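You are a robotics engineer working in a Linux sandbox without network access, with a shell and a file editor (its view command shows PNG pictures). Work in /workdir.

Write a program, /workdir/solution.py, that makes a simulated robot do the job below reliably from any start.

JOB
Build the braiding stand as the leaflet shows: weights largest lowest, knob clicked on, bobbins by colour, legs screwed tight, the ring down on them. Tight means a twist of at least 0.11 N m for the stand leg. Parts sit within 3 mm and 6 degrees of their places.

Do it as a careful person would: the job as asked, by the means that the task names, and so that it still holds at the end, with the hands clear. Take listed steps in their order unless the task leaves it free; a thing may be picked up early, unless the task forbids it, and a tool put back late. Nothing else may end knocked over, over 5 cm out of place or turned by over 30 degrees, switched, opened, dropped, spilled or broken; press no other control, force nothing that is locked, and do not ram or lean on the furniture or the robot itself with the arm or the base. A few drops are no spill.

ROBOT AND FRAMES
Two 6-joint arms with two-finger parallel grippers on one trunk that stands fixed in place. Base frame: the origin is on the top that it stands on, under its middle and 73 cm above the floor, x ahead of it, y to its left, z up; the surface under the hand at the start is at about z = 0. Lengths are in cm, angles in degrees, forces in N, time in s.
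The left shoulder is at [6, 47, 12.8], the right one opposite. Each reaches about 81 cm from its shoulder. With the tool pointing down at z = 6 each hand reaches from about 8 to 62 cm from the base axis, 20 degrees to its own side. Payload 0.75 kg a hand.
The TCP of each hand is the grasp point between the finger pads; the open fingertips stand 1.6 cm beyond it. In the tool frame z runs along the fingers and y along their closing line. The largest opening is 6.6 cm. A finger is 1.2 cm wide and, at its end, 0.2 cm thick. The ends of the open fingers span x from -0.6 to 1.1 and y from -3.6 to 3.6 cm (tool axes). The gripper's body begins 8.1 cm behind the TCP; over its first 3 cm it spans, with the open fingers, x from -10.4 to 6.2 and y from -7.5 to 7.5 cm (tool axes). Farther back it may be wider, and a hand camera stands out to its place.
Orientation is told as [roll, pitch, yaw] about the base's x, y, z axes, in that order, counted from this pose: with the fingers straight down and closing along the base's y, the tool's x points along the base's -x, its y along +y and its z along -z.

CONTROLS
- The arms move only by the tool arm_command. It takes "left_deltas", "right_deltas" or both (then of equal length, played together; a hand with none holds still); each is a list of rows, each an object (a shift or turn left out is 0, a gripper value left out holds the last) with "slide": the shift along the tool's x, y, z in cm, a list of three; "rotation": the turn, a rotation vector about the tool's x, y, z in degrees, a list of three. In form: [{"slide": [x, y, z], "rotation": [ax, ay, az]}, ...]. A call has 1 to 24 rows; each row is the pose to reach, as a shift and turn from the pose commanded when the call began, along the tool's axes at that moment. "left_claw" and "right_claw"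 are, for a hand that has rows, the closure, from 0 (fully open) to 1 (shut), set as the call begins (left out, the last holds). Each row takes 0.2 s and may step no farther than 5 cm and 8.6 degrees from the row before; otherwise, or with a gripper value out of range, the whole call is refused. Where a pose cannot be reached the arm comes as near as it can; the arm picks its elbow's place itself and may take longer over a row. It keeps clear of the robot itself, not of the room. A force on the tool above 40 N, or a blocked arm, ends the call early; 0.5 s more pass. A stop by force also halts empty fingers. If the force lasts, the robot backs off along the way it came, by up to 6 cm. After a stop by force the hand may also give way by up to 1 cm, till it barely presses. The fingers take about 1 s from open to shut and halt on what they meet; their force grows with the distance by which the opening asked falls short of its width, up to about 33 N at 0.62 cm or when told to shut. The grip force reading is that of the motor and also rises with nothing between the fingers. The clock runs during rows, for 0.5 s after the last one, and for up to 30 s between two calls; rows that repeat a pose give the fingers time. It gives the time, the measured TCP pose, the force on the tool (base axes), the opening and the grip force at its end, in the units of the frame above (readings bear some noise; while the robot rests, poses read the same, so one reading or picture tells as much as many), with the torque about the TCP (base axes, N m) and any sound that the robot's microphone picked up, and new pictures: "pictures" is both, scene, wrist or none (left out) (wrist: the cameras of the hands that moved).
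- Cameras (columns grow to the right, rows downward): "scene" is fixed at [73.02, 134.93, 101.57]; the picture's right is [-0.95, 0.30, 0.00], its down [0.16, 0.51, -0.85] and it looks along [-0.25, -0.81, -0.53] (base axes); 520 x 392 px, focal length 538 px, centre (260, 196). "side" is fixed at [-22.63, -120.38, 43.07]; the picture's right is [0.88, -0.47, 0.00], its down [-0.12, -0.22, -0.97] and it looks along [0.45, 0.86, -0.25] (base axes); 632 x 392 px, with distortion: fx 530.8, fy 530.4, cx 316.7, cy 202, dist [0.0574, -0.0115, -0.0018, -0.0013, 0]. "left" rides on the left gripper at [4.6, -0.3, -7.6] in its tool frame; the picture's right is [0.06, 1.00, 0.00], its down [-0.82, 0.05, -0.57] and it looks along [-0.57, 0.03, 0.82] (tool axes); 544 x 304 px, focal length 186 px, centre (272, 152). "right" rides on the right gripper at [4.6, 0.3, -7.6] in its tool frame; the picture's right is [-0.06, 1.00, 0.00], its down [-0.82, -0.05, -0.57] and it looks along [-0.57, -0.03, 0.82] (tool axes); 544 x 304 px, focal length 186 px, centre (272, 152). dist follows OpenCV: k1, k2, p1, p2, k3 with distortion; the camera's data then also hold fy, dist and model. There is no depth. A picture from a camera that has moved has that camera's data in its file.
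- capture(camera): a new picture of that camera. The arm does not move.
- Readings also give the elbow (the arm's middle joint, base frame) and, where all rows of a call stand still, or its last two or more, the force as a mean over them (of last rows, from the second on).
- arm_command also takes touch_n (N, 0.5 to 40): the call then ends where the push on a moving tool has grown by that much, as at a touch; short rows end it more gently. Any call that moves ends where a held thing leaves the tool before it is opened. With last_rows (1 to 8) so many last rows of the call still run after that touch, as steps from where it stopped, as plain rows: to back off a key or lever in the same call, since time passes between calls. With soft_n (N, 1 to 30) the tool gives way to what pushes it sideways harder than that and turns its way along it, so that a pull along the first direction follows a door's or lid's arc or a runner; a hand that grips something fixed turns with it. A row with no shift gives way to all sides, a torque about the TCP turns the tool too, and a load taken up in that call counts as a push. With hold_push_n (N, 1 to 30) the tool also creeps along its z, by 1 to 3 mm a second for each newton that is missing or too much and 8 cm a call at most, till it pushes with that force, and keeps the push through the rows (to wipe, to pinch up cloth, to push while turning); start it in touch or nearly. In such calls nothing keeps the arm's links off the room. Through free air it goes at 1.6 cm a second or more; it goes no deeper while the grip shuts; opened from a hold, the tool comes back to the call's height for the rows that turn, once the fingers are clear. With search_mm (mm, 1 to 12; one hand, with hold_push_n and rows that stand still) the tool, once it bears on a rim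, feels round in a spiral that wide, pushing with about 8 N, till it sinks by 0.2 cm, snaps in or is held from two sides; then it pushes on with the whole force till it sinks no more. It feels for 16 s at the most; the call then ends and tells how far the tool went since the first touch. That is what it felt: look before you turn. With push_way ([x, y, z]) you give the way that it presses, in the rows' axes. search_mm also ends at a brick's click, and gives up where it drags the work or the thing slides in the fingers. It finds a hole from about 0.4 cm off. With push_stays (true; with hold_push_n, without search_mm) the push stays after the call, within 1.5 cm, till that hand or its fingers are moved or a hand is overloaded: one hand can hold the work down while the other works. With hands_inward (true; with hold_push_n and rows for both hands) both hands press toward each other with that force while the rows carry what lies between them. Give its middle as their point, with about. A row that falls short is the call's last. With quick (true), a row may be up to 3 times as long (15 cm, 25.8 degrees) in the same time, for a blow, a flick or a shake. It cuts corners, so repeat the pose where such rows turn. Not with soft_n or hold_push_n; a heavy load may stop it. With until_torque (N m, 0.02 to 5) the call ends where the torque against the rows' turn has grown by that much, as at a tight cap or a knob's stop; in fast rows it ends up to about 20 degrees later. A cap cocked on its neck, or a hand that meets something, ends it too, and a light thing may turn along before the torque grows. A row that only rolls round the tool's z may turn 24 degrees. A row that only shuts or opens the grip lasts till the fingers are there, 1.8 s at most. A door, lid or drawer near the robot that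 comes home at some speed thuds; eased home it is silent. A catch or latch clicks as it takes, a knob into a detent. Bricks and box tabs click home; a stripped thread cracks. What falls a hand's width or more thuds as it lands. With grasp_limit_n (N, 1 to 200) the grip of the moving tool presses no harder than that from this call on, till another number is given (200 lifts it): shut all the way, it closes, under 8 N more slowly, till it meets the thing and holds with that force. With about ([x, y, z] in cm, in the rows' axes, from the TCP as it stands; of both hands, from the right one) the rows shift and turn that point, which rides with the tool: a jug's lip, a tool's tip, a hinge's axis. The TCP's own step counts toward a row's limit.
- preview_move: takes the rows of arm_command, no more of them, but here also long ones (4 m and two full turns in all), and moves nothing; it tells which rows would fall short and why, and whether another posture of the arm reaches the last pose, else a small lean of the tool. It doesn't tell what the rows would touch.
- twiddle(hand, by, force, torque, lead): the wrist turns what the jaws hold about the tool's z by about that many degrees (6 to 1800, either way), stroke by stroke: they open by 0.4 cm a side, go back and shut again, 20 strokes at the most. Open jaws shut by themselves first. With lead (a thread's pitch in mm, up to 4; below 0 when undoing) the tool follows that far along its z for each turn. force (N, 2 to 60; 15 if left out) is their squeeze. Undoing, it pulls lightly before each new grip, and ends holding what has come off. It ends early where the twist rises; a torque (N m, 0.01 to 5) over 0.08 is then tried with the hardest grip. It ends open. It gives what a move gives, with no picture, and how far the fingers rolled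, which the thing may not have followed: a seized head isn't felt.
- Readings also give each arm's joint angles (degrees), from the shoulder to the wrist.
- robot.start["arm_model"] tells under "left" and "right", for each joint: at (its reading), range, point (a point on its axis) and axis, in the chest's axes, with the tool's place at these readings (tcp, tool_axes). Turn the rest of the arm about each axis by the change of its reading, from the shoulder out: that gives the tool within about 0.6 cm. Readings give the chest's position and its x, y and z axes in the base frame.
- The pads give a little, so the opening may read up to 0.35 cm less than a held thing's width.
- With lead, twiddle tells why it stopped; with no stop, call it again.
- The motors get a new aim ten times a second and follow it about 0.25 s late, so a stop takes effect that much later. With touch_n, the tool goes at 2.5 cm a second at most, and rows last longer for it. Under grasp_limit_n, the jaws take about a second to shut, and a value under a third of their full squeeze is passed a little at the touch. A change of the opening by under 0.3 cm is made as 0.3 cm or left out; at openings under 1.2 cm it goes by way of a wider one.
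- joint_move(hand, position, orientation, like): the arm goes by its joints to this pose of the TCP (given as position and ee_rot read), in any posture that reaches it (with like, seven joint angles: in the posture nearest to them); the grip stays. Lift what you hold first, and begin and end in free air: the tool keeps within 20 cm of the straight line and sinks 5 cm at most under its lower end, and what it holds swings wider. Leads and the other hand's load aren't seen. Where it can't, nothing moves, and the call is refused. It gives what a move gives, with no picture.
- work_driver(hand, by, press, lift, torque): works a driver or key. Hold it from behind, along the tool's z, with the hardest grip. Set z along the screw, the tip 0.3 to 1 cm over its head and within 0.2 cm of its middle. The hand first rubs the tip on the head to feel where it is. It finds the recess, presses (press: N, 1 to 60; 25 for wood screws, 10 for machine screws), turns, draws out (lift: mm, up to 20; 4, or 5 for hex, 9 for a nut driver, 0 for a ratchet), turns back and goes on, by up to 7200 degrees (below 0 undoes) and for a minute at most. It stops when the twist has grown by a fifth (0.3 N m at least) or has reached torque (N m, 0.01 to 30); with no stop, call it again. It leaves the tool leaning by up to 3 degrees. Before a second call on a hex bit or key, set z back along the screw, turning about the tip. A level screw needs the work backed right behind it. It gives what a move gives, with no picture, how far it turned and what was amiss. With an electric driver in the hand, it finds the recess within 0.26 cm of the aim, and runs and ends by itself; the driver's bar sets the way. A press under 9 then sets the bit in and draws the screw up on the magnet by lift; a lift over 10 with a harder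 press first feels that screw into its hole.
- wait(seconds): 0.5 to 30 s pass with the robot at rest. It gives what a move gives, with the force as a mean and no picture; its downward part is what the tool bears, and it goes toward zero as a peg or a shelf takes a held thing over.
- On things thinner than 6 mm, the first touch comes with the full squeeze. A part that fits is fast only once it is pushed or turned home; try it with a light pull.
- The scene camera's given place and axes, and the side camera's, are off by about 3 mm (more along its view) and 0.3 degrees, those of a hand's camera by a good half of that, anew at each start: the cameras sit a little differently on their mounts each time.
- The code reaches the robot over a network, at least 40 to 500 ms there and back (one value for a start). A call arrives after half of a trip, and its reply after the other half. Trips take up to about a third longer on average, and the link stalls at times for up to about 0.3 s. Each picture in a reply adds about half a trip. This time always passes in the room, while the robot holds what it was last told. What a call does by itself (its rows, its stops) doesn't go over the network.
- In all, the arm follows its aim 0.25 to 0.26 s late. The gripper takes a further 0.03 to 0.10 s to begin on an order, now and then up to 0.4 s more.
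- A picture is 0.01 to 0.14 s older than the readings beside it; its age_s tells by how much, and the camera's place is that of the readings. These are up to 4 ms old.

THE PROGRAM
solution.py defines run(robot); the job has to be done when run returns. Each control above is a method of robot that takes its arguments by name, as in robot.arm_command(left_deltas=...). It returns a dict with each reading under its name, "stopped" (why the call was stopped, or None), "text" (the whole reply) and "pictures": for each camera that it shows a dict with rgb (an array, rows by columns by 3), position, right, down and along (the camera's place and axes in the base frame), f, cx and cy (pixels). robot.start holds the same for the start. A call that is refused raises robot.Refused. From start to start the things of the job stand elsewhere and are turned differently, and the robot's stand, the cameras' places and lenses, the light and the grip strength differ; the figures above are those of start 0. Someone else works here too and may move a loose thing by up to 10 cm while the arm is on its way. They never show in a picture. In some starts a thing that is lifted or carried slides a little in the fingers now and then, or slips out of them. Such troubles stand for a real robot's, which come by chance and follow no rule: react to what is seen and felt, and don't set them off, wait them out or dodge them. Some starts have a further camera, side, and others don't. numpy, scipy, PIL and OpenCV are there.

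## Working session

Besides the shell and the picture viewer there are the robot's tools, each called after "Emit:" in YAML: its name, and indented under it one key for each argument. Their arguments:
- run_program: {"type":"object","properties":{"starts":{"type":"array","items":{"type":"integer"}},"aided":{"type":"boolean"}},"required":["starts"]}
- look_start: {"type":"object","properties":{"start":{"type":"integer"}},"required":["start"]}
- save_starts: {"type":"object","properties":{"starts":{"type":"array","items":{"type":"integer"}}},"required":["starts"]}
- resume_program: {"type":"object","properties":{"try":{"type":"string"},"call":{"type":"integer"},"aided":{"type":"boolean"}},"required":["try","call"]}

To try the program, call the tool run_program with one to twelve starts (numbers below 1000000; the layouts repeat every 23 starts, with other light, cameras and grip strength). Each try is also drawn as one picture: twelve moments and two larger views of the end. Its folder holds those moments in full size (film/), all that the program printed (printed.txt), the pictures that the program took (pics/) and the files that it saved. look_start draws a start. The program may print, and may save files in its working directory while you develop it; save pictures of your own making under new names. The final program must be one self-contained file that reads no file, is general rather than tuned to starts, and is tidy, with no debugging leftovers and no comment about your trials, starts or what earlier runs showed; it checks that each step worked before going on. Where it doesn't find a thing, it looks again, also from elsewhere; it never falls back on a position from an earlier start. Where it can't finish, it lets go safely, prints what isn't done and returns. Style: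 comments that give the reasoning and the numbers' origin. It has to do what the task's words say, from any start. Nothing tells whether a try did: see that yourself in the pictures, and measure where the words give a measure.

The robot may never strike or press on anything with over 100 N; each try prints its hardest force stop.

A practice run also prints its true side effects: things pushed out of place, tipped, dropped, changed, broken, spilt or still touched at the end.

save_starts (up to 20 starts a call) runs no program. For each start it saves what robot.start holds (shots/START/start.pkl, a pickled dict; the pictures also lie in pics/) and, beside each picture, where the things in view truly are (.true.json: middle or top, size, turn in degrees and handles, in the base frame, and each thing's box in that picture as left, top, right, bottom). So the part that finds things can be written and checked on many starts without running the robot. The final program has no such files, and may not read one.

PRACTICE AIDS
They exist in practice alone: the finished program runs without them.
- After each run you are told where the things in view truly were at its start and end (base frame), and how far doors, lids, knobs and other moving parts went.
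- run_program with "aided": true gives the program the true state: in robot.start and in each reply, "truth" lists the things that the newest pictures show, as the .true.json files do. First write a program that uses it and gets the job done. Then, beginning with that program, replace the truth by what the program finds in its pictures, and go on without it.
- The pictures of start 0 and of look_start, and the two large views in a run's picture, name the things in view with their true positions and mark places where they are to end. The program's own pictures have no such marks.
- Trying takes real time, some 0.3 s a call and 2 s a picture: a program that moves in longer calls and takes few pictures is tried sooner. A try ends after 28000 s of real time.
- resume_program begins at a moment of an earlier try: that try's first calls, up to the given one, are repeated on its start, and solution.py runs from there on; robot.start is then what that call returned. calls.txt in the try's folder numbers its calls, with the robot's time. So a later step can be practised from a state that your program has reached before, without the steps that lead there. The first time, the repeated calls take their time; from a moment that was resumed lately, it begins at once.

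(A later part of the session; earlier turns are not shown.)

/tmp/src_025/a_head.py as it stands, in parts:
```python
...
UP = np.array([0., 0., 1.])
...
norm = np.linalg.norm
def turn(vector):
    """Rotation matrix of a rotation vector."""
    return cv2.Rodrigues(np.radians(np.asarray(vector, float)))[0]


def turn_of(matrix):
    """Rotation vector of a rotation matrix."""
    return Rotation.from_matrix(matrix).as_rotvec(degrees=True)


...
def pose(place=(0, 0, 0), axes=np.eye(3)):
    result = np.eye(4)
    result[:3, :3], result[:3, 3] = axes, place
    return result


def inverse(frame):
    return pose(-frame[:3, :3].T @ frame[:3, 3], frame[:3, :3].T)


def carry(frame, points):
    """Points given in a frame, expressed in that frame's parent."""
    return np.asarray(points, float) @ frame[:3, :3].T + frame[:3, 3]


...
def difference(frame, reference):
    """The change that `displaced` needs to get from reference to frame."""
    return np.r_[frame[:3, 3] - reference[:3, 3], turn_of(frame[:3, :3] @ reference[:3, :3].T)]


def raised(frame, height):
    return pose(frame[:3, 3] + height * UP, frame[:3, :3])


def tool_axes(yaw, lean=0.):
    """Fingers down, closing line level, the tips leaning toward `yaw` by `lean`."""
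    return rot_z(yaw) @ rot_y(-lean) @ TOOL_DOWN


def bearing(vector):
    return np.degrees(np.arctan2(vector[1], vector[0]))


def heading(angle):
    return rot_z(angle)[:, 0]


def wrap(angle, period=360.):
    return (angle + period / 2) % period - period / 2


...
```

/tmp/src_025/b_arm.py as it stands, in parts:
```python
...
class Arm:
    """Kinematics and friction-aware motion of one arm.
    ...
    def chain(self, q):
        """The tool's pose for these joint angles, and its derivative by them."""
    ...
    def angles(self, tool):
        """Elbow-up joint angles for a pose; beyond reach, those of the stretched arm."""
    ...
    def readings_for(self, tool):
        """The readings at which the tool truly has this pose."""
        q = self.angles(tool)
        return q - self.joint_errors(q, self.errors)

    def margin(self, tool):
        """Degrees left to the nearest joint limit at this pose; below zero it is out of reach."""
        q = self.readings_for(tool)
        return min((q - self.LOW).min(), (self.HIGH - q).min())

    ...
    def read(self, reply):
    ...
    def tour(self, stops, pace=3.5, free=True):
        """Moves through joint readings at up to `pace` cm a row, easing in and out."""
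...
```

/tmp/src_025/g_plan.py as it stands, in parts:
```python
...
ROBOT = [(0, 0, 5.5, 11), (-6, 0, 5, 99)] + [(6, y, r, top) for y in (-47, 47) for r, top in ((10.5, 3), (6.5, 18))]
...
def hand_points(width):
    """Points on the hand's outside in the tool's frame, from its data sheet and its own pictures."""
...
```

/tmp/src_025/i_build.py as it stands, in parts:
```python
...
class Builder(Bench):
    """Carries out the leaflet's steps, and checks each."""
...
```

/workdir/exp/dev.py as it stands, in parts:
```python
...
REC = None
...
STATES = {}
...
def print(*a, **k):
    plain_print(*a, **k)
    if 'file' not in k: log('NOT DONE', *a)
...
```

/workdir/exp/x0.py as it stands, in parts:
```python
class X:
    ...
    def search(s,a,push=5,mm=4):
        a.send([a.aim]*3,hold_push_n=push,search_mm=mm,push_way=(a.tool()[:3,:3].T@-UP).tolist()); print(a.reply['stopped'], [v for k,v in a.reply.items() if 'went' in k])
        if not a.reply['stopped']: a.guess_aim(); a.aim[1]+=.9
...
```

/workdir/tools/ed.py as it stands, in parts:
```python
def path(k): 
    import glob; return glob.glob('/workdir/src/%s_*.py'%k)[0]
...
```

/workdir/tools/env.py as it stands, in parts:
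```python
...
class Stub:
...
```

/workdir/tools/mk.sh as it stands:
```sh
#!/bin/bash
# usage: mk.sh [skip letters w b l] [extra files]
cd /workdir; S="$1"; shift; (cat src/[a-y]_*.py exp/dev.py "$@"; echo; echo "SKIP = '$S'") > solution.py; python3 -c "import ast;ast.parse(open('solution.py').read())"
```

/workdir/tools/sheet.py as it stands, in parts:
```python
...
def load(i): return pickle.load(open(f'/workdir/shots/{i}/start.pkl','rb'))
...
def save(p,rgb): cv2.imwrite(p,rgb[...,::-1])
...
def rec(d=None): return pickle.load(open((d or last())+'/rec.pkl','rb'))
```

```bash
cd /workdir && python3 - <<'EOF'
exec(open('/workdir/tools/env.py').read())
r=rec('runs/026_start16'); a=Arm(Stub(r['start']),'right'); aim=a.chain(a.q)[0]
for i,(n,kw,rp) in enumerate(r['calls']):
    if 'right_deltas' in kw:
        d=kw['right_deltas'][-1]; aim=aim@pose(d['slide'],turn(d['rotation'])); a.read(rp); e=difference(a.read_pose,aim)
        if norm(e[:3])>1.8 or 'short' in rp['text'] or i in(183,184,185): print(i,len(kw['right_deltas']),aim[:3,3],e,a.q, rp['text'][:0])
        if i in (186,187): print(rp['text'][:700])
    elif n=='joint_move': print(i,n)
    if i>190: break
EOF
```

```text
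92 7 [ 19.34 -46.8    5.46] [ 0.21 -0.02  0.78  0.19 -0.82 -0.24] [ -0.29 -35.83 154.52   0.83  61.4   12.91] 
95 3 [ 19.47 -46.86   1.91] [ 0.3   0.06  3.05  0.58 -1.   -0.6 ] [  0.47 -32.71 155.69   0.32  57.59  12.95] 
96 1 [ 19.61 -46.89   0.59] [ 0.14  0.09  4.35  0.67  0.81 -0.83] [  0.47 -32.71 155.72   0.32  57.58  12.95] 
97 1 [ 19.61 -46.89   0.59] [ 0.13  0.09  4.34  0.67  0.81 -0.83] [  0.47 -32.71 155.73   0.32  57.58  12.95] 
98 1 [ 19.61 -46.89   0.59] [ 0.11  0.09  4.32  0.69  0.91 -0.84] [  0.46 -32.7  155.78   0.32  57.57  12.95] 
99 1 [ 19.61 -46.89   0.59] [ 0.09  0.1   4.33  0.69  0.92 -0.84] [  0.47 -32.72 155.79   0.33  57.6   12.95] 
100 1 [ 19.61 -46.89   0.59] [ 0.08  0.1   4.32  0.69  0.92 -0.84] [  0.48 -32.71 155.82   0.33  57.54  12.95] 
101 1 [ 19.61 -46.89   0.59] [ 0.07  0.1   4.31  0.69  0.92 -0.74] [  0.5  -32.71 155.84   0.32  57.54  12.92] 
102 1 [ 19.62 -46.89   0.59] [ 0.05  0.1   4.31  0.69  0.92 -0.74] [  0.5  -32.73 155.87   0.32  57.53  12.92] 
103 1 [ 19.62 -46.89   0.59] [ 0.04  0.1   4.3   0.69  0.92 -0.74] [  0.5  -32.73 155.89   0.32  57.52  12.92] 
104 1 [ 19.62 -46.89   0.59] [ 0.04  0.1   4.29  0.69  0.93 -0.74] [  0.5  -32.67 155.88   0.32  57.5   12.92] 
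105 1 [ 19.62 -46.89   0.59] [ 0.03  0.1   4.28  0.71  1.02 -0.74] [  0.5  -32.64 155.88   0.33  57.52  12.91] 
106 1 [ 19.62 -46.89   0.6 ] [ 0.04  0.1   4.26  0.71  1.02 -0.74] [  0.5  -32.62 155.88   0.33  57.5   12.91] 
107 1 [ 19.62 -46.89   0.6 ] [ 0.04  0.1   4.25  0.71  1.02 -0.74] [  0.5  -32.61 155.89   0.33  57.49  12.91] 
108 1 [ 19.62 -46.89   0.6 ] [ 0.03  0.1   4.25  0.71  1.02 -0.74] [  0.5  -32.62 155.9    0.33  57.5   12.91] 
109 1 [ 19.62 -46.89   0.6 ] [ 0.03  0.1   4.24  0.71  1.03 -0.74] [  0.5  -32.61 155.9    0.33  57.49  12.91] 
110 5 [ 19.35 -46.89   0.3 ] [ 0.29  0.1   4.53  0.73 -0.23 -0.74] [  0.5  -32.63 155.95   0.33  57.47  12.91] 
111 5 [ 19.07 -46.9    0.01] [ 0.57  0.11  4.82  0.65 -1.47 -0.75] [  0.51 -32.63 155.94   0.3   57.47  12.92] 
112 2 [ 19.62 -46.81   3.26] [ 0.1   0.06  4.45  0.39 -0.52 -0.63] [  0.52 -37.12 152.02   0.36  65.48  12.94] 
113 7 [ 19.62 -46.81   3.26] [ 0.19  0.03  4.55  0.34 -0.72 -0.63] [  0.55 -37.2  151.83   0.3   65.56  12.96] 
114 7 [ 19.62 -46.81   3.26] [ 0.22  0.04  4.59  0.44 -0.74 -0.64] [  0.55 -37.21 151.77   0.34  65.58  12.95] 
115 14 [ 40.72 -45.97   2.2 ] [ 0.45 -0.23  5.47  0.56 -1.24 -0.61] [  1.3    5.88 112.78   0.02  61.77  -1.36] 
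116 3 [ 40.72 -45.97   2.2 ] [ 0.38 -0.23  5.39  0.56 -1.13 -0.51] [  1.32   5.9  112.92   0.    61.7   -1.39] 
118 4 [ 40.72 -45.97   2.2 ] [ 0.35 -0.23  5.35  0.55 -1.04 -0.51] [  1.32   5.97 112.94   0.    61.72  -1.39] 
119 4 [ 40.18 -46.07  -2.44] [ 0.6  -0.15  5.44  0.57 -1.28 -0.24] [  1.3   10.21 117.38  -0.    52.9   -1.1 ] 
120 1 [ 41.16 -46.04  -2.59] [ 0.17 -0.14  5.03  0.65 -0.74 -0.43] [  1.29  11.22 117.23   0.12  51.09  -0.89] 
121 9 [ 40.87 -46.01  -2.3 ] [ 0.5  -0.12  4.74  0.4  -0.57 -0.48] [  1.4   11.18 117.29   0.03  50.87  -0.66] 
122 4 [ 40.54 -46.02  -3.03] [ 0.74 -0.13  5.39  0.42 -1.47 -0.48] [  1.38  11.27 117.35   0.02  50.98  -0.67] 
123 3 [ 40.41 -46.02  -3.32] [ 0.67 -0.13  5.38  0.41 -1.46 -0.49] [  1.39  11.61 117.57   0.02  50.95  -0.66] 
124 3 [ 40.27 -46.03  -3.61] [ 0.7  -0.13  5.27  0.4  -1.35 -0.49] [  1.38  12.27 117.58   0.02  50.88  -0.66] 
125 2 [ 40.32 -46.07  -3.05] [ 0.48 -0.07  4.71  0.37 -0.23 -0.43] [  1.42  12.25 117.61   0.01  51.29  -0.39] 
126 6 [ 40.32 -46.07  -3.05] [ 0.41 -0.08  4.72  0.47 -0.23 -0.44] [  1.38  12.15 117.73   0.1   51.28  -0.49] 
127 5 [ 41.02 -46.05   1.42] [ 0.07 -0.17  4.17  0.56  0.3  -0.43] [  1.19   8.27 114.12   0.21  58.87  -0.41] 
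128 8 [ 44.49 -29.17   2.1 ] [ 0.39 -0.34  5.17  0.2  -0.9  -0.83] [24.57 19.34 94.02 -0.79 67.99  2.93] 
129 4 [ 43.01 -22.38   3.98] [ 0.39 -0.43  5.19 -0.05 -0.92 -0.38] [33.02 20.89 87.69 -0.29 71.87  2.81] 
130 7 [ 44.15 -21.83  10.69] [ 0.44 -0.26  4.12 -0.74  0.13 -0.46] [33.11 20.99 76.48 -0.6  82.88  2.79] 
131 7 [ 39.8  -31.86  17.42] [ 0.57  0.    4.76 -0.34 -0.37 -0.41] [23.83  3.58 86.83 -0.1  90.31 -2.88] 
132 5 [ 39.8  -31.86  17.42] [ 0.53  0.    4.73 -0.3  -0.23 -0.41] [23.82  3.57 86.92 -0.01 90.32 -2.89] 
134 13 [ 45.95 -28.96  16.62] [ 0.25 -0.43  5.12  0.13 -0.84 -1.01] [ 23.69  16.01  70.7   -0.06  93.46 -62.56] 
136 24 [ 44.67 -29.27  17.51] [ 0.58 -0.34  4.48 -0.43 -0.08 -0.42] [24.01 13.74 73.52 -0.22 92.59 55.4 ] 
137 2 [ 44.65 -29.28  17.51] [ 0.51 -0.35  4.5  -0.55  0.11 -0.28] [24.03 13.71 73.53 -0.23 92.82 57.01] 
139 13 [ 52.15 -26.15  16.71] [ 0.35 -0.41  5.31 -0.01 -0.73 -0.87] [ 23.75  34.71  39.99  -0.05 105.68  -2.58] 
141 6 [ 45.   -29.61   8.82] [ 0.64 -0.26  4.54 -0.36  0.05 -0.53] [23.41 15.22 87.99 -0.07 75.79 -2.99] 
143 15 [ 44.25 -28.11   6.97] [ 0.62 -0.27  5.52  0.36 -1.3  -0.45] [ 25.61  16.42  87.93  -0.02  76.11 -61.24] 
145 8 [ 33.41 -40.92   2.53] [ 0.45 -0.09  4.85  0.25 -0.5  -0.64] [ 11.95  -5.   126.91   0.35  58.92 -80.07] 
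147 5 [ 33.41 -40.92   2.53] [ 0.39 -0.09  4.87  0.15 -0.5  -0.64] [ 11.97  -5.11 126.98   0.32  58.99 -80.05] 
148 5 [ 34.27 -40.8   -2.8 ] [ 0.87 -0.04  5.4   0.3  -1.36 -0.96] [ 12.08   3.37 127.98  -0.26  49.97 -79.97] 
149 1 [ 35.61 -40.47  -2.85] [ 0.33 -0.12  5.07  0.23 -0.5  -0.46] [ 11.99   4.56 127.38   0.24  48.12 -80.39] 
150 9 [ 35.51 -40.49  -2.6 ] [ 0.66 -0.07  4.77  0.4  -0.82 -0.5 ] [ 12.03   4.3  127.83   0.05  46.68 -80.4 ] 
151 4 [ 35.23 -40.55  -3.16] [ 0.79 -0.05  5.28  0.51 -1.56 -0.6 ] [ 12.03   4.29 128.     0.03  46.8  -80.3 ] 
152 3 [ 35.07 -40.58  -3.45] [ 0.78 -0.07  5.33  0.51 -1.71 -0.7 ] [ 12.     4.58 128.21   0.04  46.71 -80.26] 
153 2 [ 35.06 -40.57  -2.83] [ 0.56 -0.11  4.69  0.12 -0.44 -0.73] [ 12.09   4.38 128.54  -0.07  46.81 -79.98] 
154 6 [ 35.06 -40.57  -2.83] [ 0.54 -0.06  4.76  0.13 -0.54 -0.83] [ 12.2    4.19 128.61  -0.08  46.81 -79.77] 
155 5 [ 35.81 -40.33   1.56] [ 0.17 -0.22  4.45 -0.03  0.03 -0.61] [ 12.3   -0.57 124.8   -0.27  55.19 -79.58] 
156 4 [ 36.08 -40.26   2.49] [ 0.14 -0.23  4.44  0.13  0.08 -0.73] [ 12.3   -0.73 122.89  -0.25  57.99 -79.48] 
157 7 [ 37.47 -39.95   8.22] [ 0.1  -0.23  4.27  0.02  0.32 -0.48] [ 12.34  -3.09 113.8   -0.27  69.57 -79.58] 
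158 18 [ 31.56 -41.78  17.25] [ 0.4  -0.11  4.71  0.19 -0.47 -0.45] [ 11.22 -17.25 109.7   -0.11  88.45  -3.19] 
159 6 [ 31.56 -41.78  17.25] [ 0.36 -0.12  4.73  0.19 -0.47 -0.55] [ 11.22 -17.29 109.7   -0.11  88.54  -3.09] 
161 13 [ 37.5  -40.1   16.73] [-0.06 -0.34  4.91  0.22 -0.51 -0.91] [ 11.9   -6.9  100.12  -0.16  87.2  -62.59] 
163 24 [ 35.73 -40.49  17.33] [ 0.35 -0.31  4.77  0.14 -0.56 -0.28] [ 11.8   -9.61 102.1   -0.21  87.87  55.2 ] 
164 2 [ 35.71 -40.49  17.33] [ 0.35 -0.29  4.77  0.08 -0.48 -0.64] [ 11.86  -9.6  102.1   -0.23  87.91  57.34] 
166 13 [ 43.36 -39.06  16.53] [ 0.08 -0.29  5.13  0.2  -0.8  -0.88] [11.54  4.92 86.13  0.01 89.78 -2.73] 
168 5 [ 35.84 -40.88   8.88] [ 0.5  -0.07  4.75  0.38 -0.17 -0.84] [ 11.33  -6.48 115.29  -0.08  71.18  -3.17] 
170 15 [ 35.62 -39.4    7.65] [ 0.44 -0.21  5.37  0.39 -1.51 -0.88] [ 14.01  -5.54 115.51  -0.29  70.79 -60.5 ] 
172 10 [ 30.33 -35.     3.57] [ 0.58 -0.23  4.79 -0.05 -0.61 -0.45] [ 25.01 -12.66 133.1    0.49  52.49  -7.67] 
174 4 [ 30.33 -35.     3.57] [ 0.55 -0.21  4.79  0.04 -0.56 -0.54] [ 25.04 -12.73 133.19   0.54  52.42  -7.57] 
175 5 [ 30.46 -35.18  -1.67] [ 0.74 -0.04  5.47  0.26 -1.51 -0.46] [ 24.88  -6.03 136.88   0.4   42.37  -7.48] 
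176 1 [ 31.79 -34.56  -1.84] [ 0.29 -0.31  5.18  0.12 -0.74 -0.26] [ 24.66  -4.43 136.39   0.71  39.87  -8.1 ] 
177 1 [ 31.92 -34.26  -2.  ] [ 0.35 -0.4   5.1   0.07 -0.85 -0.69] [ 24.86  -3.66 136.14   0.72  39.26  -7.76] 
178 9 [ 31.92 -34.37  -1.61] [ 0.65 -0.14  4.84 -0.02 -0.81 -0.55] [ 25.02  -4.   136.38   0.4   37.98  -7.6 ] 
179 9 [ 32.03 -34.34  -1.47] [ 0.65 -0.17  4.77 -0.1  -0.73 -0.25] [ 24.92  -4.19 136.48   0.41  37.57  -7.79] 
180 4 [ 31.77 -34.46  -2.05] [ 0.79 -0.07  5.29  0.53 -1.44 -0.7 ] [ 24.88  -4.15 136.58   0.7   37.68  -7.59] 
181 3 [ 31.63 -34.53  -2.34] [ 0.82 -0.02  5.26  0.46 -1.46 -0.7 ] [ 24.91  -3.54 136.61   0.7   37.61  -7.57] 
182 3 [ 31.49 -34.6   -2.63] [ 0.83 -0.04  5.25  0.53 -1.52 -0.68] [ 24.89  -3.08 136.74   0.64  37.58  -7.56] 
183 2 [ 31.57 -34.54  -2.05] [ 0.73 -0.09  4.77  0.08 -0.58 -0.28] [ 24.81  -3.3  136.77   0.92  37.7   -7.97] 
184 6 [ 31.57 -34.54  -2.05] [ 0.68 -0.13  4.79  0.08 -0.58 -0.68] [ 24.88  -3.4  136.82   0.71  37.79  -7.3 ] 
185 5 [ 32.5  -34.08   2.33] [ 0.2  -0.3   4.36 -0.22 -0.07 -0.57] [ 25.03  -8.21 132.57   0.56  46.56  -6.89] 
186 19 [31.09  4.32  0.33] [ 1.44 -0.57  4.8  -0.78 -1.16 -0.84] [62.68 45.09 54.1  -0.8  74.48 -3.69] 
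time: 375.5
left_position: [33.34, 46.88, 29.13]
left_ee_rot: [-0.1, 0.0, 2.9]
left_contact_force: [-0.1, -0.9, -0.2]
left_torque: [0.0, -0.03, 0.03]
left_grip_width: 6.6
left_gripper_force: 0.1
left_joint angles: [0.2, -15.1, 0.0, 94.0, 0.1, 101.2, 3.1]
left_elbow: [3.9, 47.0, 43.3]
right_position: [32.53, 3.75, 5.13]
right_ee_rot: [-1.2, -6.3, 66.6]
right_contact_force: [-5.0, -9.5, -0.4]
right_torque: [0.13, -0.14, 0.0]
right_grip_width: 2.77
right_gripper_force: 33.1
right_joint angles: [62.7, 45.1, 0.0, 54.1, -0.8, 74.5, -3.7]
right_elbow: [17.7, -24.41, 29.81]
right joints allow a turn about the tool's z of: [170.0, -170.0]
chest position: [-0.0, -0.01, 12.8]
chest axes: [[1.0, 0.0, 0.
187 5 [25.77  8.68  4.49] [ 0.87 -0.14  4.69 -0.52 -1.42 -0.54] [69.61 48.21 40.67  0.   82.74 -2.68] 
time: 377.4
left_position: [33.34, 46.88, 29.13]
left_ee_rot: [-0.1, 0.0, 2.9]
left_contact_force: [0.7, 0.0, -0.2]
left_torque: [0.01, -0.02, 0.03]
left_grip_width: 6.6
left_gripper_force: 0.1
left_joint angles: [0.2, -15.1, 0.0, 94.0, 0.1, 101.2, 3.1]
left_elbow: [3.9, 47.0, 43.3]
right_position: [26.64, 8.54, 9.18]
right_ee_rot: [-0.4, -8.4, 72.3]
right_contact_force: [-4.6, -11.9, -1.6]
right_torque: [0.15, -0.04, -0.02]
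right_grip_width: 4.08
right_gripper_force: 0.0
right_joint angles: [69.6, 48.2, 0.0, 40.7, 0.0, 82.8, -2.7]
right_elbow: [15.18, -22.3, 28.39]
right joints allow a turn about the tool's z of: [170.0, -170.0]
chest position: [-0.0, -0.01, 12.8]
chest axes: [[1.0, 0.0, 0.
188 7 [25.65 10.24 11.17] [ 1.04 -0.12  2.87 -2.23 -0.82 -0.68] [70.09 57.83 12.89  0.01 98.15 -2.68] 
189 7 [29.25 -0.74 17.88] [-2.58 10.83 -3.78  9.3  -5.42  6.71] [70.09 57.78 12.89  0.01 98.21 -2.68] 
190 5 [29.25 -0.74 17.88] [-2.6  10.85 -3.66  9.53 -5.4   6.72] [70.09 57.71 12.8   0.12 98.2  -2.67] 
```

```bash
cd /workdir && python3 - <<'EOF'
exec(open('/workdir/tools/env.py').read())
r=rec('runs/026_start16')
for i in (95,96,189):
    rp=r['calls'][i][2]; print(i,[k for k in rp if not k.startswith(('left_','right_','chest'))]); print('\n'.join(l for l in rp['text'].split('\n') if not l.startswith(('left_','right_','chest','time')))[:500])
import collections
N=collections.Counter(); mx=[]
for d in sorted(glob.glob('runs/02[3-6]_*')):
    r=rec(d); m=0
    for i,(n,kw,rp) in enumerate(r['calls']):
        for k in rp:
            if k.endswith('joint angles'): m=max(m,rp[k][3])
            N[k]+=1
    mx.append(round(m))
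print(mx); print({k:v for k,v in N.items() if not k.startswith(('left_','right_','chest'))})
print(r['start']['arm_model']['right']['range'])
EOF
```

```text
95 ['stopped', 'text', 'time', 'right hand out of reach, approached as far as the arm can', "right joints allow a turn about the tool's z of", 'truth', 'pictures']
right hand out of reach, approached as far as the arm can: row 2 (row 2: the arm would meet the robot's body; short by 1.4 cm and 0.0 degrees)
right joints allow a turn about the tool's z of: [0.0, -20.0]
96 ['stopped', 'text', 'time', 'right hand out of reach, approached as far as the arm can', "right joints allow a turn about the tool's z of", 'truth', 'pictures']
right hand out of reach, approached as far as the arm can: row 1 (row 1: the arm would meet the robot's body; short by 1.3 cm and 2.0 degrees)
right joints allow a turn about the tool's z of: [0.0, -20.0]
189 ['stopped', 'text', 'time', 'right hand out of reach, approached as far as the arm can', "right joints allow a turn about the tool's z of", 'truth', 'pictures']
right hand out of reach, approached as far as the arm can: row 1 (row 1: the arm is stretched; short by 1.5 cm and 1.0 degrees)
right joints allow a turn about the tool's z of: [170.0, -170.0]Traceback (most recent call last):
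  File "<stdin>", line 8, in <module>
  File "/workdir/tools/sheet.py", line 35, in rec
    def rec(d=None): return pickle.load(open((d or last())+'/rec.pkl','rb'))
                                        ~~~~^^^^^^^^^^^^^^^^^^^^^^^^^^^^^^^
FileNotFoundError: [Errno 2] No such file or directory: 'runs/023_start21/rec.pkl'
```

```bash
cd /workdir && python3 - <<'EOF'
exec(open('/workdir/tools/env.py').read())
import collections,os
N=collections.Counter(); mx=[]
for d in sorted(glob.glob('runs/02[0-6]_*')):
    if not os.path.exists(d+'/rec.pkl'): continue
    r=rec(d); m=0
    for i,(n,kw,rp) in enumerate(r['calls']):
        for k in rp:
            if k.endswith('joint angles'): m=max(m,rp[k][3])
            if 'out of reach' in k and not d.endswith('026_start16'): print(d,i,rp[k])
            N[k]+=1
    mx.append(round(m))
print(mx); print({k:v for k,v in N.items() if not k.startswith(('left_','right_','chest'))})
print(r['start']['arm_model']['right']['range'])
# how near to a shoulder do parts start?
import json
R=[]
for s in range(43):
    T={}
    for f in glob.glob(f'shots/{s}/pics/*.true.json'):
        j=json.load(open(f)); j=j if isinstance(j,list) else j.get('things',j.get('truth'))
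        for t in j: T[t['name'],tuple(t['centre'])]=t
    R.append(min((round(float(norm(np.array(c[:2])-(6,-47))),1),n[:8]) for n,c in T))
print(sorted(R)[:14])
EOF
```

```text
runs/024_start5 132 row 3 (row 3: the arm would meet the robot's body; short by 0.3 cm and 1.0 degrees)
runs/025_start61 370 row 2 (row 2: the arm is stretched; short by 1.4 cm and 5.0 degrees)
runs/025_start61 444 row 4 (row 4: joint 3 at its end (1 is at the shoulder); short by 2.0 cm and 1.0 degrees)
runs/025_start61 446 row 1 (row 1: the arm is stretched; short by 3.7 cm and 0.0 degrees)
runs/025_start61 448 row 1 (row 1: the arm is stretched; short by 3.9 cm and 2.0 degrees)
runs/025_start61 451 row 1 (row 1: joint 3 at its end (1 is at the shoulder); short by 2.0 cm and 1.0 degrees)
runs/025_start61 452 row 1 (row 1: joint 3 at its end (1 is at the shoulder); short by 1.0 cm and 0.0 degrees)
runs/025_start61 454 row 1 (row 1: joint 3 at its end (1 is at the shoulder); short by 0.9 cm and 0.0 degrees)
runs/025_start61 456 row 1 (row 1: joint 3 at its end (1 is at the shoulder); short by 1.2 cm and 0.0 degrees)
runs/025_start61 464 row 4 (row 4: joint 3 at its end (1 is at the shoulder); short by 0.6 cm and 0.0 degrees)
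runs/025_start61 465 row 4 (row 4: joint 3 at its end (1 is at the shoulder); short by 0.6 cm and 0.0 degrees)
runs/025_start61 470 row 1 (row 1: joint 3 at its end (1 is at the shoulder); short by 0.4 cm and 0.0 degrees)
runs/025_start61 475 row 2 (row 2: joint 3 at its end (1 is at the shoulder); short by 0.3 cm and 0.0 degrees)
runs/025_start61 479 row 1 (row 1: joint 3 at its end (1 is at the shoulder); short by 0.3 cm and 0.0 degrees)
runs/025_start61 481 row 3 (row 3: joint 3 at its end (1 is at the shoulder); short by 0.6 cm and 0.0 degrees)
runs/025_start61 483 row 1 (row 1: the arm is stretched; short by 3.2 cm and 3.0 degrees)
runs/025_start61 497 row 4 (row 4: joint 3 at its end (1 is at the shoulder); short by 0.6 cm and 0.0 degrees)
runs/025_start61 501 row 1 (row 1: joint 3 at its end (1 is at the shoulder); short by 0.4 cm and 0.0 degrees)
runs/025_start61 503 row 3 (row 3: joint 3 at its end (1 is at the shoulder); short by 0.5 cm and 0.0 degrees)
runs/025_start61 505 row 1 (row 1: the arm is stretched; short by 3.1 cm and 3.0 degrees)
runs/025_start61 522 row 2 (row 2: joint 2, 3 at its end (1 is at the shoulder); short by 2.5 cm and 2.0 degrees)
runs/025_start61 524 row 1 (row 1: the arm is stretched; short by 3.5 cm and 1.0 degrees)
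runs/025_start61 527 row 1 (row 1: the arm is stretched; short by 3.9 cm and 1.0 degrees)
runs/025_start61 529 row 1 (row 1: the arm is stretched; short by 3.5 cm and 1.0 degrees)
runs/025_start61 532 row 1 (row 1: the arm is stretched; short by 4.1 cm and 2.0 degrees)
runs/025_start61 534 row 1 (row 1: joint 2 at its end (1 is at the shoulder); short by 4.0 cm and 2.0 degrees)
runs/025_start61 536 row 1 (row 1: the arm is stretched; short by 3.0 cm and 3.0 degrees)
runs/025_start61 539 row 1 (row 1: joint 2 at its end (1 is at the shoulder); short by 0.8 cm and 0.0 degrees)
runs/025_start61 541 row 1 (row 1: the arm is stretched; short by 2.4 cm and 2.0 degrees)
[124, 128, 117, 118, 109, 120, 114, 136, 157, 154, 140, 140, 143, 163, 156, 128, 153, 160, 149, 155, 146, 156, 128, 151, 147, 156, 154, 159, 160, 159, 150, 147, 144, 155, 156, 141, 153, 160, 161, 151]
{'stopped': 19008, 'text': 19008, 'time': 14913, "right joints allow a turn about the tool's z of": 9536, 'truth': 3689, 'pictures': 19008, "left joints allow a turn about the tool's z of": 5310, 'taken': 4095, 'heard': 28, 'stops so far': 184, 'stopped in row 5 (right hand)': 11, 'stopped in row 3 (right hand)': 3, 'stopped in row 4 (left hand)': 1, 'stopped in row 9 (right hand)': 1, 'stopped in row 9 (left hand)': 2, 'stopped in row 3 (left hand)': 1, 'stopped in row 7 (left hand)': 4, 'stopped in row 5 (left hand)': 13, 'stopped in row 6 (left hand)': 5, 'right hand out of reach, approached as far as the arm can': 40, 'stopped in row 6 (right hand)': 18, 'stopped in row 24 (right hand)': 1, 'stopped in row 10 (right hand)': 2, 'stopped in row 7 (right hand)': 2, 'stopped in row 4 (right hand)': 3, 'stopped in row 13 (right hand)': 1, 'stopped in row 2 (right hand)': 1, 'stopped in row 12 (right hand)': 1, 'stopped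 in row 14 (right hand)': 1, 'left hand out of reach, approached as far as the arm can': 1}
[[-175.0, 175.0], [-104.0, 70.0], [0.0, 0.0], [2.0, 178.0], [-175.0, 175.0], [-105.0, 126.0], [-175.0, 175.0]]
[(12.7, 'braiding'), (12.7, 'braiding'), (13.9, 'large co'), (13.9, 'large co'), (14.2, 'braiding'), (14.2, 'braiding'), (14.4, 'braiding'), (14.9, 'braiding'), (14.9, 'braiding'), (15.8, 'braiding'), (15.8, 'braiding'), (16.3, 'largest '), (16.3, 'largest '), (16.9, 'small co')]
```

```bash
cd /workdir && cat > exp/body.py <<'EOF'

def body_test(self):
    rng = np.random.default_rng(1); out = []; arm = self.right
    arm.tour([arm.readings_for(pose(arm.shoulder + (24, 10, 8), tool_axes(20)))])
    for width in (6.6,):
      for n in range(700):
        if n % 3 == 2: at = np.array([rng.uniform(0, 16), rng.uniform(-20, 6), 1.5])
        else: at = arm.shoulder * [1, 1, 0] + rng.uniform(9, 20) * heading(rng.uniform(-20, 110)) + 1.5 * UP
        tool = pose(at, tool_axes(rng.uniform(0, 360), rng.choice([0, 0, 8, 15, 28, -20])))
        if arm.margin(tool) < -8 or arm.margin(raised(tool, 14)) < -8: continue
        qs = list(np.linspace(arm.aim, arm.angles(raised(tool, 24)), 11)[1:]) + [arm.angles(raised(tool, h)) for h in (20, 17, 14, 12, 10, 8, 6.5, 5, 4, 3, 2, 1, 0)]
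        back = inverse(arm.chain(arm.aim)[0]); steps = [back @ arm.chain(q)[0] for q in qs]
        try:
            r = REC.robot.preview_move(right_deltas=[{'slide': s[:3, 3].round(3).tolist(), 'rotation': turn_of(s[:3, :3]).round(3).tolist()} for s in steps])
            out.append((qs, r['text']))
        except REC.Refused as e: out.append((qs, 'REFUSED %s' % e))
    STATES['body'] = out
Builder.build = body_test
EOF
tools/mk.sh '' exp/body.py
```

```text
(no output)
```

Emit:
run_program:
  starts: [16]
  aided: true

```text
start 16: the program ran to its end; ended at 266 s after 659 calls; force stops 0; side effects: none; picture: runs/027_start16/film.png
truly, at the start (base frame, cm): braiding stand base middle [29.0, -1.4, 4.1], turned 85.0 degrees; largest counterweight middle [42.7, -32.3, 0.6], turned -86.0 degrees; large counterweight middle [19.9, -46.9, 0.6], turned 70.0 degrees; small counterweight middle [43.2, -18.8, 0.6], turned -121.0 degrees; smallest counterweight middle [41.4, -46.2, 0.6], turned 90.0 degrees; braiding bobbin middle [31.9, -24.5, 1.8], turned -83.0 degrees; braiding bobbin middle [27.0, -42.4, 1.8], turned 95.0 degrees; braiding bobbin middle [21.1, -20.2, 1.8], turned -88.0 degrees; braiding bobbin middle [32.4, -34.4, 1.8], turned -124.0 degrees; braiding bobbin middle [35.4, -46.7, 1.8], turned -124.0 degrees; braiding bobbin middle [3.8, -17.0, 1.8], turned 101.0 degrees; braiding bobbin middle [19.4, -32.8, 1.8], turned -97.0 degrees; braiding bobbin middle [32.3, -18.2, 1.8], turned -89.0 degrees; top ring middle [41.1, 26.4, 0.8], turned -88.0 degrees; weight knob middle [36.3, -40.5, 1.1], turned -92.0 degrees; stand leg middle [23.0, 37.8, 8.7], turned -99.0 degrees
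truly, at the end (base frame, cm): braiding stand base middle [29.0, -1.4, 4.1], turned 85.0 degrees; largest counterweight middle [42.7, -32.3, 0.6], turned -86.0 degrees; large counterweight middle [19.9, -46.9, 0.6], turned 70.0 degrees; small counterweight middle [43.2, -18.8, 0.6], turned -121.0 degrees; smallest counterweight middle [41.4, -46.2, 0.6], turned 90.0 degrees; braiding bobbin middle [31.9, -24.5, 1.8], turned -83.0 degrees; braiding bobbin middle [27.0, -42.4, 1.8], turned 95.0 degrees; braiding bobbin middle [21.1, -20.2, 1.8], turned -88.0 degrees; braiding bobbin middle [32.4, -34.4, 1.8], turned -124.0 degrees; braiding bobbin middle [35.4, -46.7, 1.8], turned -124.0 degrees; braiding bobbin middle [3.8, -17.0, 1.8], turned 101.0 degrees; braiding bobbin middle [19.4, -32.8, 1.8], turned -97.0 degrees; braiding bobbin middle [32.3, -18.2, 1.8], turned -89.0 degrees; top ring middle [41.1, 26.4, 0.8], turned -88.0 degrees; weight knob middle [36.3, -40.5, 1.1], turned -92.0 degrees; stand leg middle [23.0, 37.8, 8.7], turned -99.0 degrees
```

```bash
cd /workdir && python3 - <<'EOF'
exec(open('/workdir/tools/env.py').read())
import re,collections
r=rec('runs/027_start16'); B=r['states']['body']; print(len(B))
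N=collections.Counter(re.sub(r'[-\d.]+','#',t)[:230] for q,t in B)
for k,v in N.most_common(7): print(v,repr(k))
print([t for q,t in B if 'body' in t][0][:600])
EOF
```

```text
655
214 'every row is in reach'
119 "right hand would fall short: row #, #, #, #, #, #, #, # (row #: the arm would meet the robot's body; short by # cm and # degrees; no clear posture reaches the last pose from here)"
24 "right hand would fall short: row #, #, #, #, #, #, #, #, # (row #: the arm would meet the robot's body; short by # cm and # degrees; no clear posture reaches the last pose from here)"
23 "right hand would fall short: row #, #, # (row #: the arm would meet the robot's body; short by # cm and # degrees; no clear posture reaches the last pose from here; it does with the tool turned by [#, #, #] degrees about the base "
23 "right hand would fall short: row #, #, #, #, # (row #: the arm would meet the robot's body; short by # cm and # degrees; no clear posture reaches the last pose from here; it does with the tool turned by [#, #, #] degrees about the"
23 "right hand would fall short: row # (row #: the arm would meet the robot's body; short by # cm and # degrees; no clear posture reaches the last pose from here; it does with the tool turned by [#, #, #] degrees about the base axes)"
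18 "right hand would fall short: row #, #, #, #, #, # (row #: the arm would meet the robot's body; short by # cm and # degrees; no clear posture reaches the last pose from here; it does with the tool turned by [#, #, #] degrees about "
right hand would fall short: row 17, 18, 19, 20, 21, 22, 23 (row 17: the arm would meet the robot's body; short by 1.4 cm and 0.0 degrees; no clear posture reaches the last pose from here)
```

```bash
cd /workdir && cat > tools/t35.py <<'EOF'
exec(open('/workdir/tools/env.py').read())
import re,collections
r=rec('runs/027_start16'); B=r['states']['body']; a=Arm(Stub(r['start']),'right')
D=[]  # last good, first bad
G=[]
for qs,t in B:
    m=re.search(r'\(row (\d+): ([^;]*);',t)
    if not m: G+=qs[12:]; continue
    k=int(m[1])-1
    if 'body' in m[2] and k>10: D.append((qs[k-1],qs[k])); G+=qs[12:k]
def feat(q):
    T=a.chain(q)[0]; w=T[:3,3]-a.hand*T[:3,2]
    return np.r_[T[:3,3],q,norm((T[:3,3]-a.shoulder)[:2]),norm(w-a.shoulder)]
if __name__=='__main__':
  print(len(D),len(G))
  P=hand_points(6.6)
  def gaps(q):
    at=carry(a.chain(q)[0],P); out=[]
    for x,y,rr,top in ROBOT[:4]:
        g=np.maximum(norm(at[:,:2]-(x,y),axis=1)-rr,at[:,2]-top); out+= [g.min()]; 
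    return np.array(out)
  o=np.full((700,900,3),255,np.uint8); f=lambda p:(int(80+p[0]*10),int(650-(p[1]+56)*10))
  for qs,t in B:
    m=re.search(r'\(row (\d+): ([^;]*);',t); T=a.chain(qs[-1])[0]; col=(0,160,0) if not m else (255,0,0) if 'body' in m[2] else (0,0,255)
    cv2.circle(o,f(T[:2,3]),2,col,-1); cv2.line(o,f(T[:2,3]),f(T[:2,3]+T[:2,0]*1.0),col)
  gb=np.array([gaps(q).min() for _,q in D]); gg=np.array([gaps(q).min() for q in G]); print(np.percentile(gb,[0,10,50,90,97,100]),np.percentile(gg,[0,1,3,10,50]))
  for k in np.argsort(-gb)[:25]: print(feat(D[k][1]).round(1),gaps(D[k][1]).round(1))
  save('view/a.png',o)
EOF
python3 tools/t35.py
```

```text
316 3801
[-4.46 -2.72 -0.56  1.97  2.3   3.05] [-4.17 -2.02 -1.64 -0.47  2.85]
[  18.8  -49.     9.5  -24.5  -19.2  141.4   10.2   84.2 -161.3   12.9   25.5] [40.7 43.7  4.8  3.1]
[  6.4 -30.1   1.5  86.1 -24.2 159.5   3.5  37.  -18.   16.9  16.6] [15.5 17.6  2.9  3.2]
[ 11.4 -30.6   2.5  73.9 -31.3 162.4  -3.3  34.    9.7  17.3  15.1] [19.8 23.8  3.3  2.7]
[  0.7 -31.5   1.5 108.9 -19.5 155.5   0.   44.  -16.5  16.4  18.6] [16.  16.3  2.7  3.7]
[ 18.4 -34.5   4.5  16.6 -33.9 162.9  37.2  44.7 -90.2  17.7  14.8] [27.6 31.5  2.7  2.8]
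[ 21.7 -40.1   2.5  33.2 -30.  161.7 -13.8  36.4  43.4  17.1  15.4] [31.6 35.3  2.5  3.2]
[ 19.9 -50.2   9.5 -31.5 -26.2 144.2  13.6  77.4  37.5  14.3  24.2] [45.2 48.1  4.8  2.4]
[ 19.8 -37.    5.5  27.  -28.  152.1   9.5  54.  -78.8  17.   20.3] [26.5 30.3  2.6  2.4]
[  1.2 -29.1   1.5 105.1 -15.1 151.8   0.   43.3 -90.1  18.5  20.5] [15.9 17.5  2.3  4.7]
[  2.8 -35.3   9.5 101.5 -25.4 143.7   2.2  81.7   5.8  12.2  24.4] [15.3 16.6  4.8  2.3]
[ 13.8 -35.4   9.5  81.9 -22.1 143.7 -17.9  81.  146.   14.   24.4] [20.3 23.1  4.8  2.3]
[  3.  -28.8   1.5 108.  -14.2 151.5 -11.2  44.7 108.7  18.4  20.6] [16.  17.3  2.3  4.4]
[  1.6 -33.3   9.5 107.7 -37.6 148.6   0.   69.  -41.7  14.4  22.1] [20.4 20.7  4.9  2.3]
[ 20.2 -36.1   3.5  18.5 -29.  159.9  26.1  41.2 103.4  17.9  16.3] [31.4 34.6  2.3  2.5]
[   7.   -29.     4.5   55.8  -26.1  158.5   37.2   50.4 -107.9   18.    17.1] [18.3 20.5  2.3  2.3]
[ 15.  -33.9   4.5  68.4 -37.2 160.6 -14.   46.3  51.4  15.9  16. ] [24.1 27.1  2.3  2.5]
[  20.9  -33.7    1.5   13.9  -10.4  154.3   41.    45.6 -124.6   20.    19.2] [27.9 31.8  2.3  4.5]
[ 16.3 -37.8   8.   41.7 -37.5 151.6   0.   65.9 -35.6  13.8  20.5] [25.8 29.8  3.4  2.2]
[ 17.2 -35.8   4.5  58.1 -36.9 160.4 -14.5  46.6  53.9  15.9  16.1] [26.2 29.3  2.1  2.7]
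[ 19.2 -35.7   3.5  40.5 -21.5 151.9   0.   49.7  56.4  17.4  20.4] [28.4 32.6  2.1  3.7]
[  6.5 -30.4   3.5  88.3 -23.4 153.2   0.   50.1 -40.4  16.6  19.7] [14.9 16.7  2.1  4.4]
[ 14.2 -35.5   9.5  81.4 -22.9 144.2 -18.9  80.4 143.8  14.1  24.2] [20.7 23.4  4.8  2.1]
[  8.6 -32.1   3.5  79.9 -26.9 155.7   0.   51.3 -23.3  15.1  18.5] [16.8 19.1  2.1  2.7]
[ 12.9 -30.6   3.5  45.1 -24.3 156.9  27.4  46.8  82.   17.8  17.9] [24.4 27.7  2.   2.4]
[ 14.3 -32.2   2.5  50.  -29.9 161.7  15.2  37.3 -49.2  17.   15.5] [21.2 24.9  2.   3.2]
```

View /workdir/view/a.png

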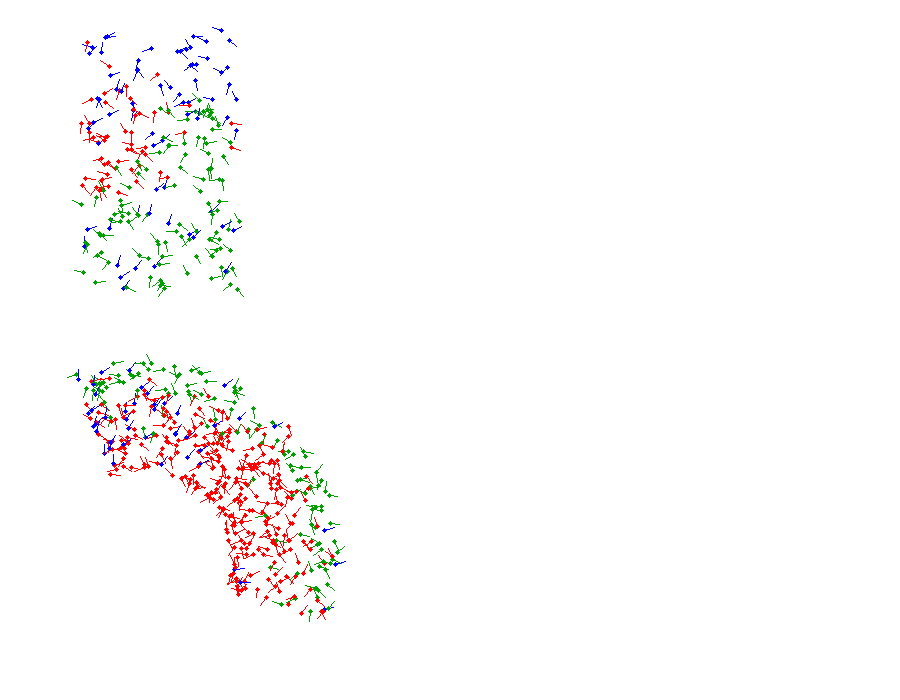

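```bash
cd /workdir && cat > tools/t36.py <<'EOF'
__name__='x'
exec(open('/workdir/tools/t35.py').read())
def f2(q):
    T=a.chain(q)[0]; d=(T[:3,3]-a.shoulder)*[1,1,0]; r=norm(d); d/=r
    return np.r_[r,T[2,3],bearing(d),np.degrees(np.arcsin(T[:3,2]@d)),np.degrees(np.arcsin(T[:3,2]@np.cross(UP,d))),wrap(bearing(-T[:,0])-bearing(d)),q[1],q[2]]
print('r z az lean_out lean_side yaw_rel sh el')
F=np.array([f2(q) for q in G]); m=(F[:,0]<16.2)&(F[:,1]<3.6)
print(F[m][np.argsort(F[m][:,0])][:45].round(0))
import json
for s in range(23):
    T={}
    for f in glob.glob(f'shots/{s}/pics/*.true.json'):
        j=json.load(open(f)); j=j if isinstance(j,list) else j.get('things',j.get('truth'))
        for t in j: T[t['name'],tuple(t['centre'])]=t
    L=[(round(float(norm(np.array(c[:2])-(6,-47))),1),n[:9],c[:2]) for n,c in T if norm(np.array(c[:2])-(6,-47))<17.5]+[('post',n[:9],c[:2]) for n,c in T if norm(c[:2])<14]
    if L: print(s,L)
EOF
python3 tools/t36.py
```

```text
r z az lean_out lean_side yaw_rel sh el
[[  13.    3.   84.  -19.    4.  -13.  -15.  149.]
 [  13.    2.   84.  -19.    4.  -13.  -13.  150.]
 [  13.    2.   84.  -19.    4.  -13.  -11.  151.]
 [  13.    2.   -3.  -27.    6.  168.   -5.  146.]
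 [  13.    4.   -3.  -27.    6.  168.   -7.  145.]
 [  13.    2.   -3.  -27.    6.  168.   -3.  146.]
 [  13.    3.   89.  -20.   -3.   10.  -14.  148.]
 [  13.    2.   89.  -20.   -3.   10.  -12.  149.]
 [  13.    1.   89.  -20.   -3.   10.  -10.  150.]
 [  13.    3.   20.   -0.    0.   -7.  -32.  159.]
 [  13.    3.   20.   -0.    0.   -7.  -30.  160.]
 [  13.    2.   20.    0.   -0.   -7.  -27.  161.]
 [  14.    3.    8.  -14.    4.  164.  -17.  150.]
 [  14.    2.    8.  -14.    4.  164.  -15.  151.]
 [  14.    2.    8.  -14.    4.  164.  -13.  152.]
 [  14.    3.   36.  -19.   -6.   19.  -13.  148.]
 [  14.    2.   36.  -19.   -6.   19.   -9.  149.]
 [  14.    2.   36.  -19.   -6.   19.  -11.  148.]
 [  14.    3.  100.    8.   -1.   -8.  -37.  161.]
 [  14.    2.  100.    8.   -1.   -8.  -34.  163.]
 [  15.    2.  102.  -18.    9.  -28.  -10.  148.]
 [  15.    2.  102.  -18.    9.  -28.   -8.  148.]
 [  15.    4.  102.  -18.    9.  -28.  -12.  147.]
 [  15.    1.   81.   -7.   -3. -157.  -17.  154.]
 [  15.    2.   81.   -7.   -3. -157.  -19.  153.]
 [  15.    4.   81.   -7.   -3. -157.  -21.  152.]
 [  15.    2.  -17.    0.    0.   -2.  -25.  157.]
 [  15.    3.  -17.    0.    0.   -2.  -28.  156.]
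 [  15.    2.  -17.   -0.   -0.   -2.  -23.  158.]
 [  15.    3.   40.    0.    0.  156.  -28.  156.]
 [  15.    1.   63.  -16.  -23. -125.   -4.  147.]
 [  15.    4.   63.  -16.  -23. -125.   -8.  146.]
 [  15.    3.   63.  -16.  -23. -125.   -6.  147.]
 [  15.    2.  109.  -19.  -19. -135.   -5.  145.]
 [  15.    4.  109.  -19.  -19. -135.   -7.  144.]
 [  15.    2.   55.    8.   -1.   -7.  -32.  161.]
 [  15.    4.   55.    8.   -1.   -7.  -34.  160.]
 [  15.    3.   57.  -20.   -1.    2.  -10.  145.]
 [  15.    2.   57.  -20.   -1.    2.   -8.  146.]
 [  15.    1.   57.  -20.   -1.    2.   -6.  146.]
 [  15.    3.   86.    8.   -1.   -8.  -33.  160.]
 [  15.    3.   86.    8.   -1.   -8.  -31.  161.]
 [  16.    3.   98.    8.    1.   11.  -33.  159.]
 [  16.    2.   98.    8.    1.   11.  -30.  161.]
 [  16.    4.   -5.  -14.  -14.   46.  -11.  146.]]
0 [(17.2, 'braiding ', (23.2, -46.2))]
2 [(16.3, 'largest c', (5.1, -30.7))]
5 [(16.9, 'small cou', (11.1, -30.9))]
6 [('post', 'small cou', (8.1, -7.7))]
9 [(12.7, 'braiding ', (10.2, -35.0)), ('post', 'braiding ', (8.1, -9.2))]
11 [(14.9, 'braiding ', (20.1, -42.1))]
12 [(17.2, 'braiding ', (22.8, -43.3)), (15.8, 'braiding ', (18.9, -37.9))]
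13 [('post', 'braiding ', (11.2, 2.8))]
14 [('post', 'braiding ', (9.8, -1.0))]
15 [(17.0, 'smallest ', (22.9, -48.4))]
16 [(13.9, 'large cou', (19.9, -46.9))]
17 [(17.2, 'braiding ', (19.5, -36.3)), ('post', 'smallest ', (8.6, -9.3))]
18 [(16.1, 'small cou', (15.6, -34.1)), (14.2, 'braiding ', (19.0, -41.2))]
19 [('post', 'large cou', (11.7, -2.5))]
20 [(14.4, 'braiding ', (20.3, -45.0))]
21 [(17.4, 'braiding ', (7.4, -29.7))]
22 [('post', 'smallest ', (11.5, -4.6))]
```

```bash
cd /workdir && cat > tools/t37.py <<'EOF'
__name__='x'
exec(open('/workdir/tools/t35.py').read())
from scipy.optimize import least_squares
TB=np.array([a.chain(q)[0] for _,q in D]); TG=np.array([a.chain(q)[0] for q in G])
near=lambda T:norm(T[:,:2,3]-(6,-47),axis=1)<23
o=np.full((900,1500,3),255,np.uint8)
# upright-hand samples only: last good (green) and first bad (red), fingertip position of the inner finger
def f2(T):
    d=(T[:3,3]-a.shoulder)*[1,1,0]; r=norm(d); return r,T[2,3],bearing(d),abs(wrap(bearing(-T[:,0])-bearing(d)))
for qs,t in B:
    T=a.chain(qs[-1])[0]
    if T[2,2]>-.995 or norm(T[:2,3]-(6,-47))>21: continue
    m=re.search(r'\(row (\d+): ([^;]*);',t); r_,z,az,y=f2(T)
    if m and 'body' not in m[2]: continue
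    z=a.chain(qs[int(m[1])-1])[0][2,3] if m else 0
    for x0,v,s in((50,y,3.6),(800,az+20,5)):
        cv2.putText(o,'%.0f'%z,(int(x0+v*s),int(880-(r_-9)*76)),0,.5,(255,0,0) if m else (0,150,0),1)
for r_ in range(9,21): cv2.putText(o,str(r_),(2,int(880-(r_-9)*76)),0,.6,(0,0,0))
save('view/a.png',o)
EOF
python3 tools/t37.py
```

```text
(no output)
```

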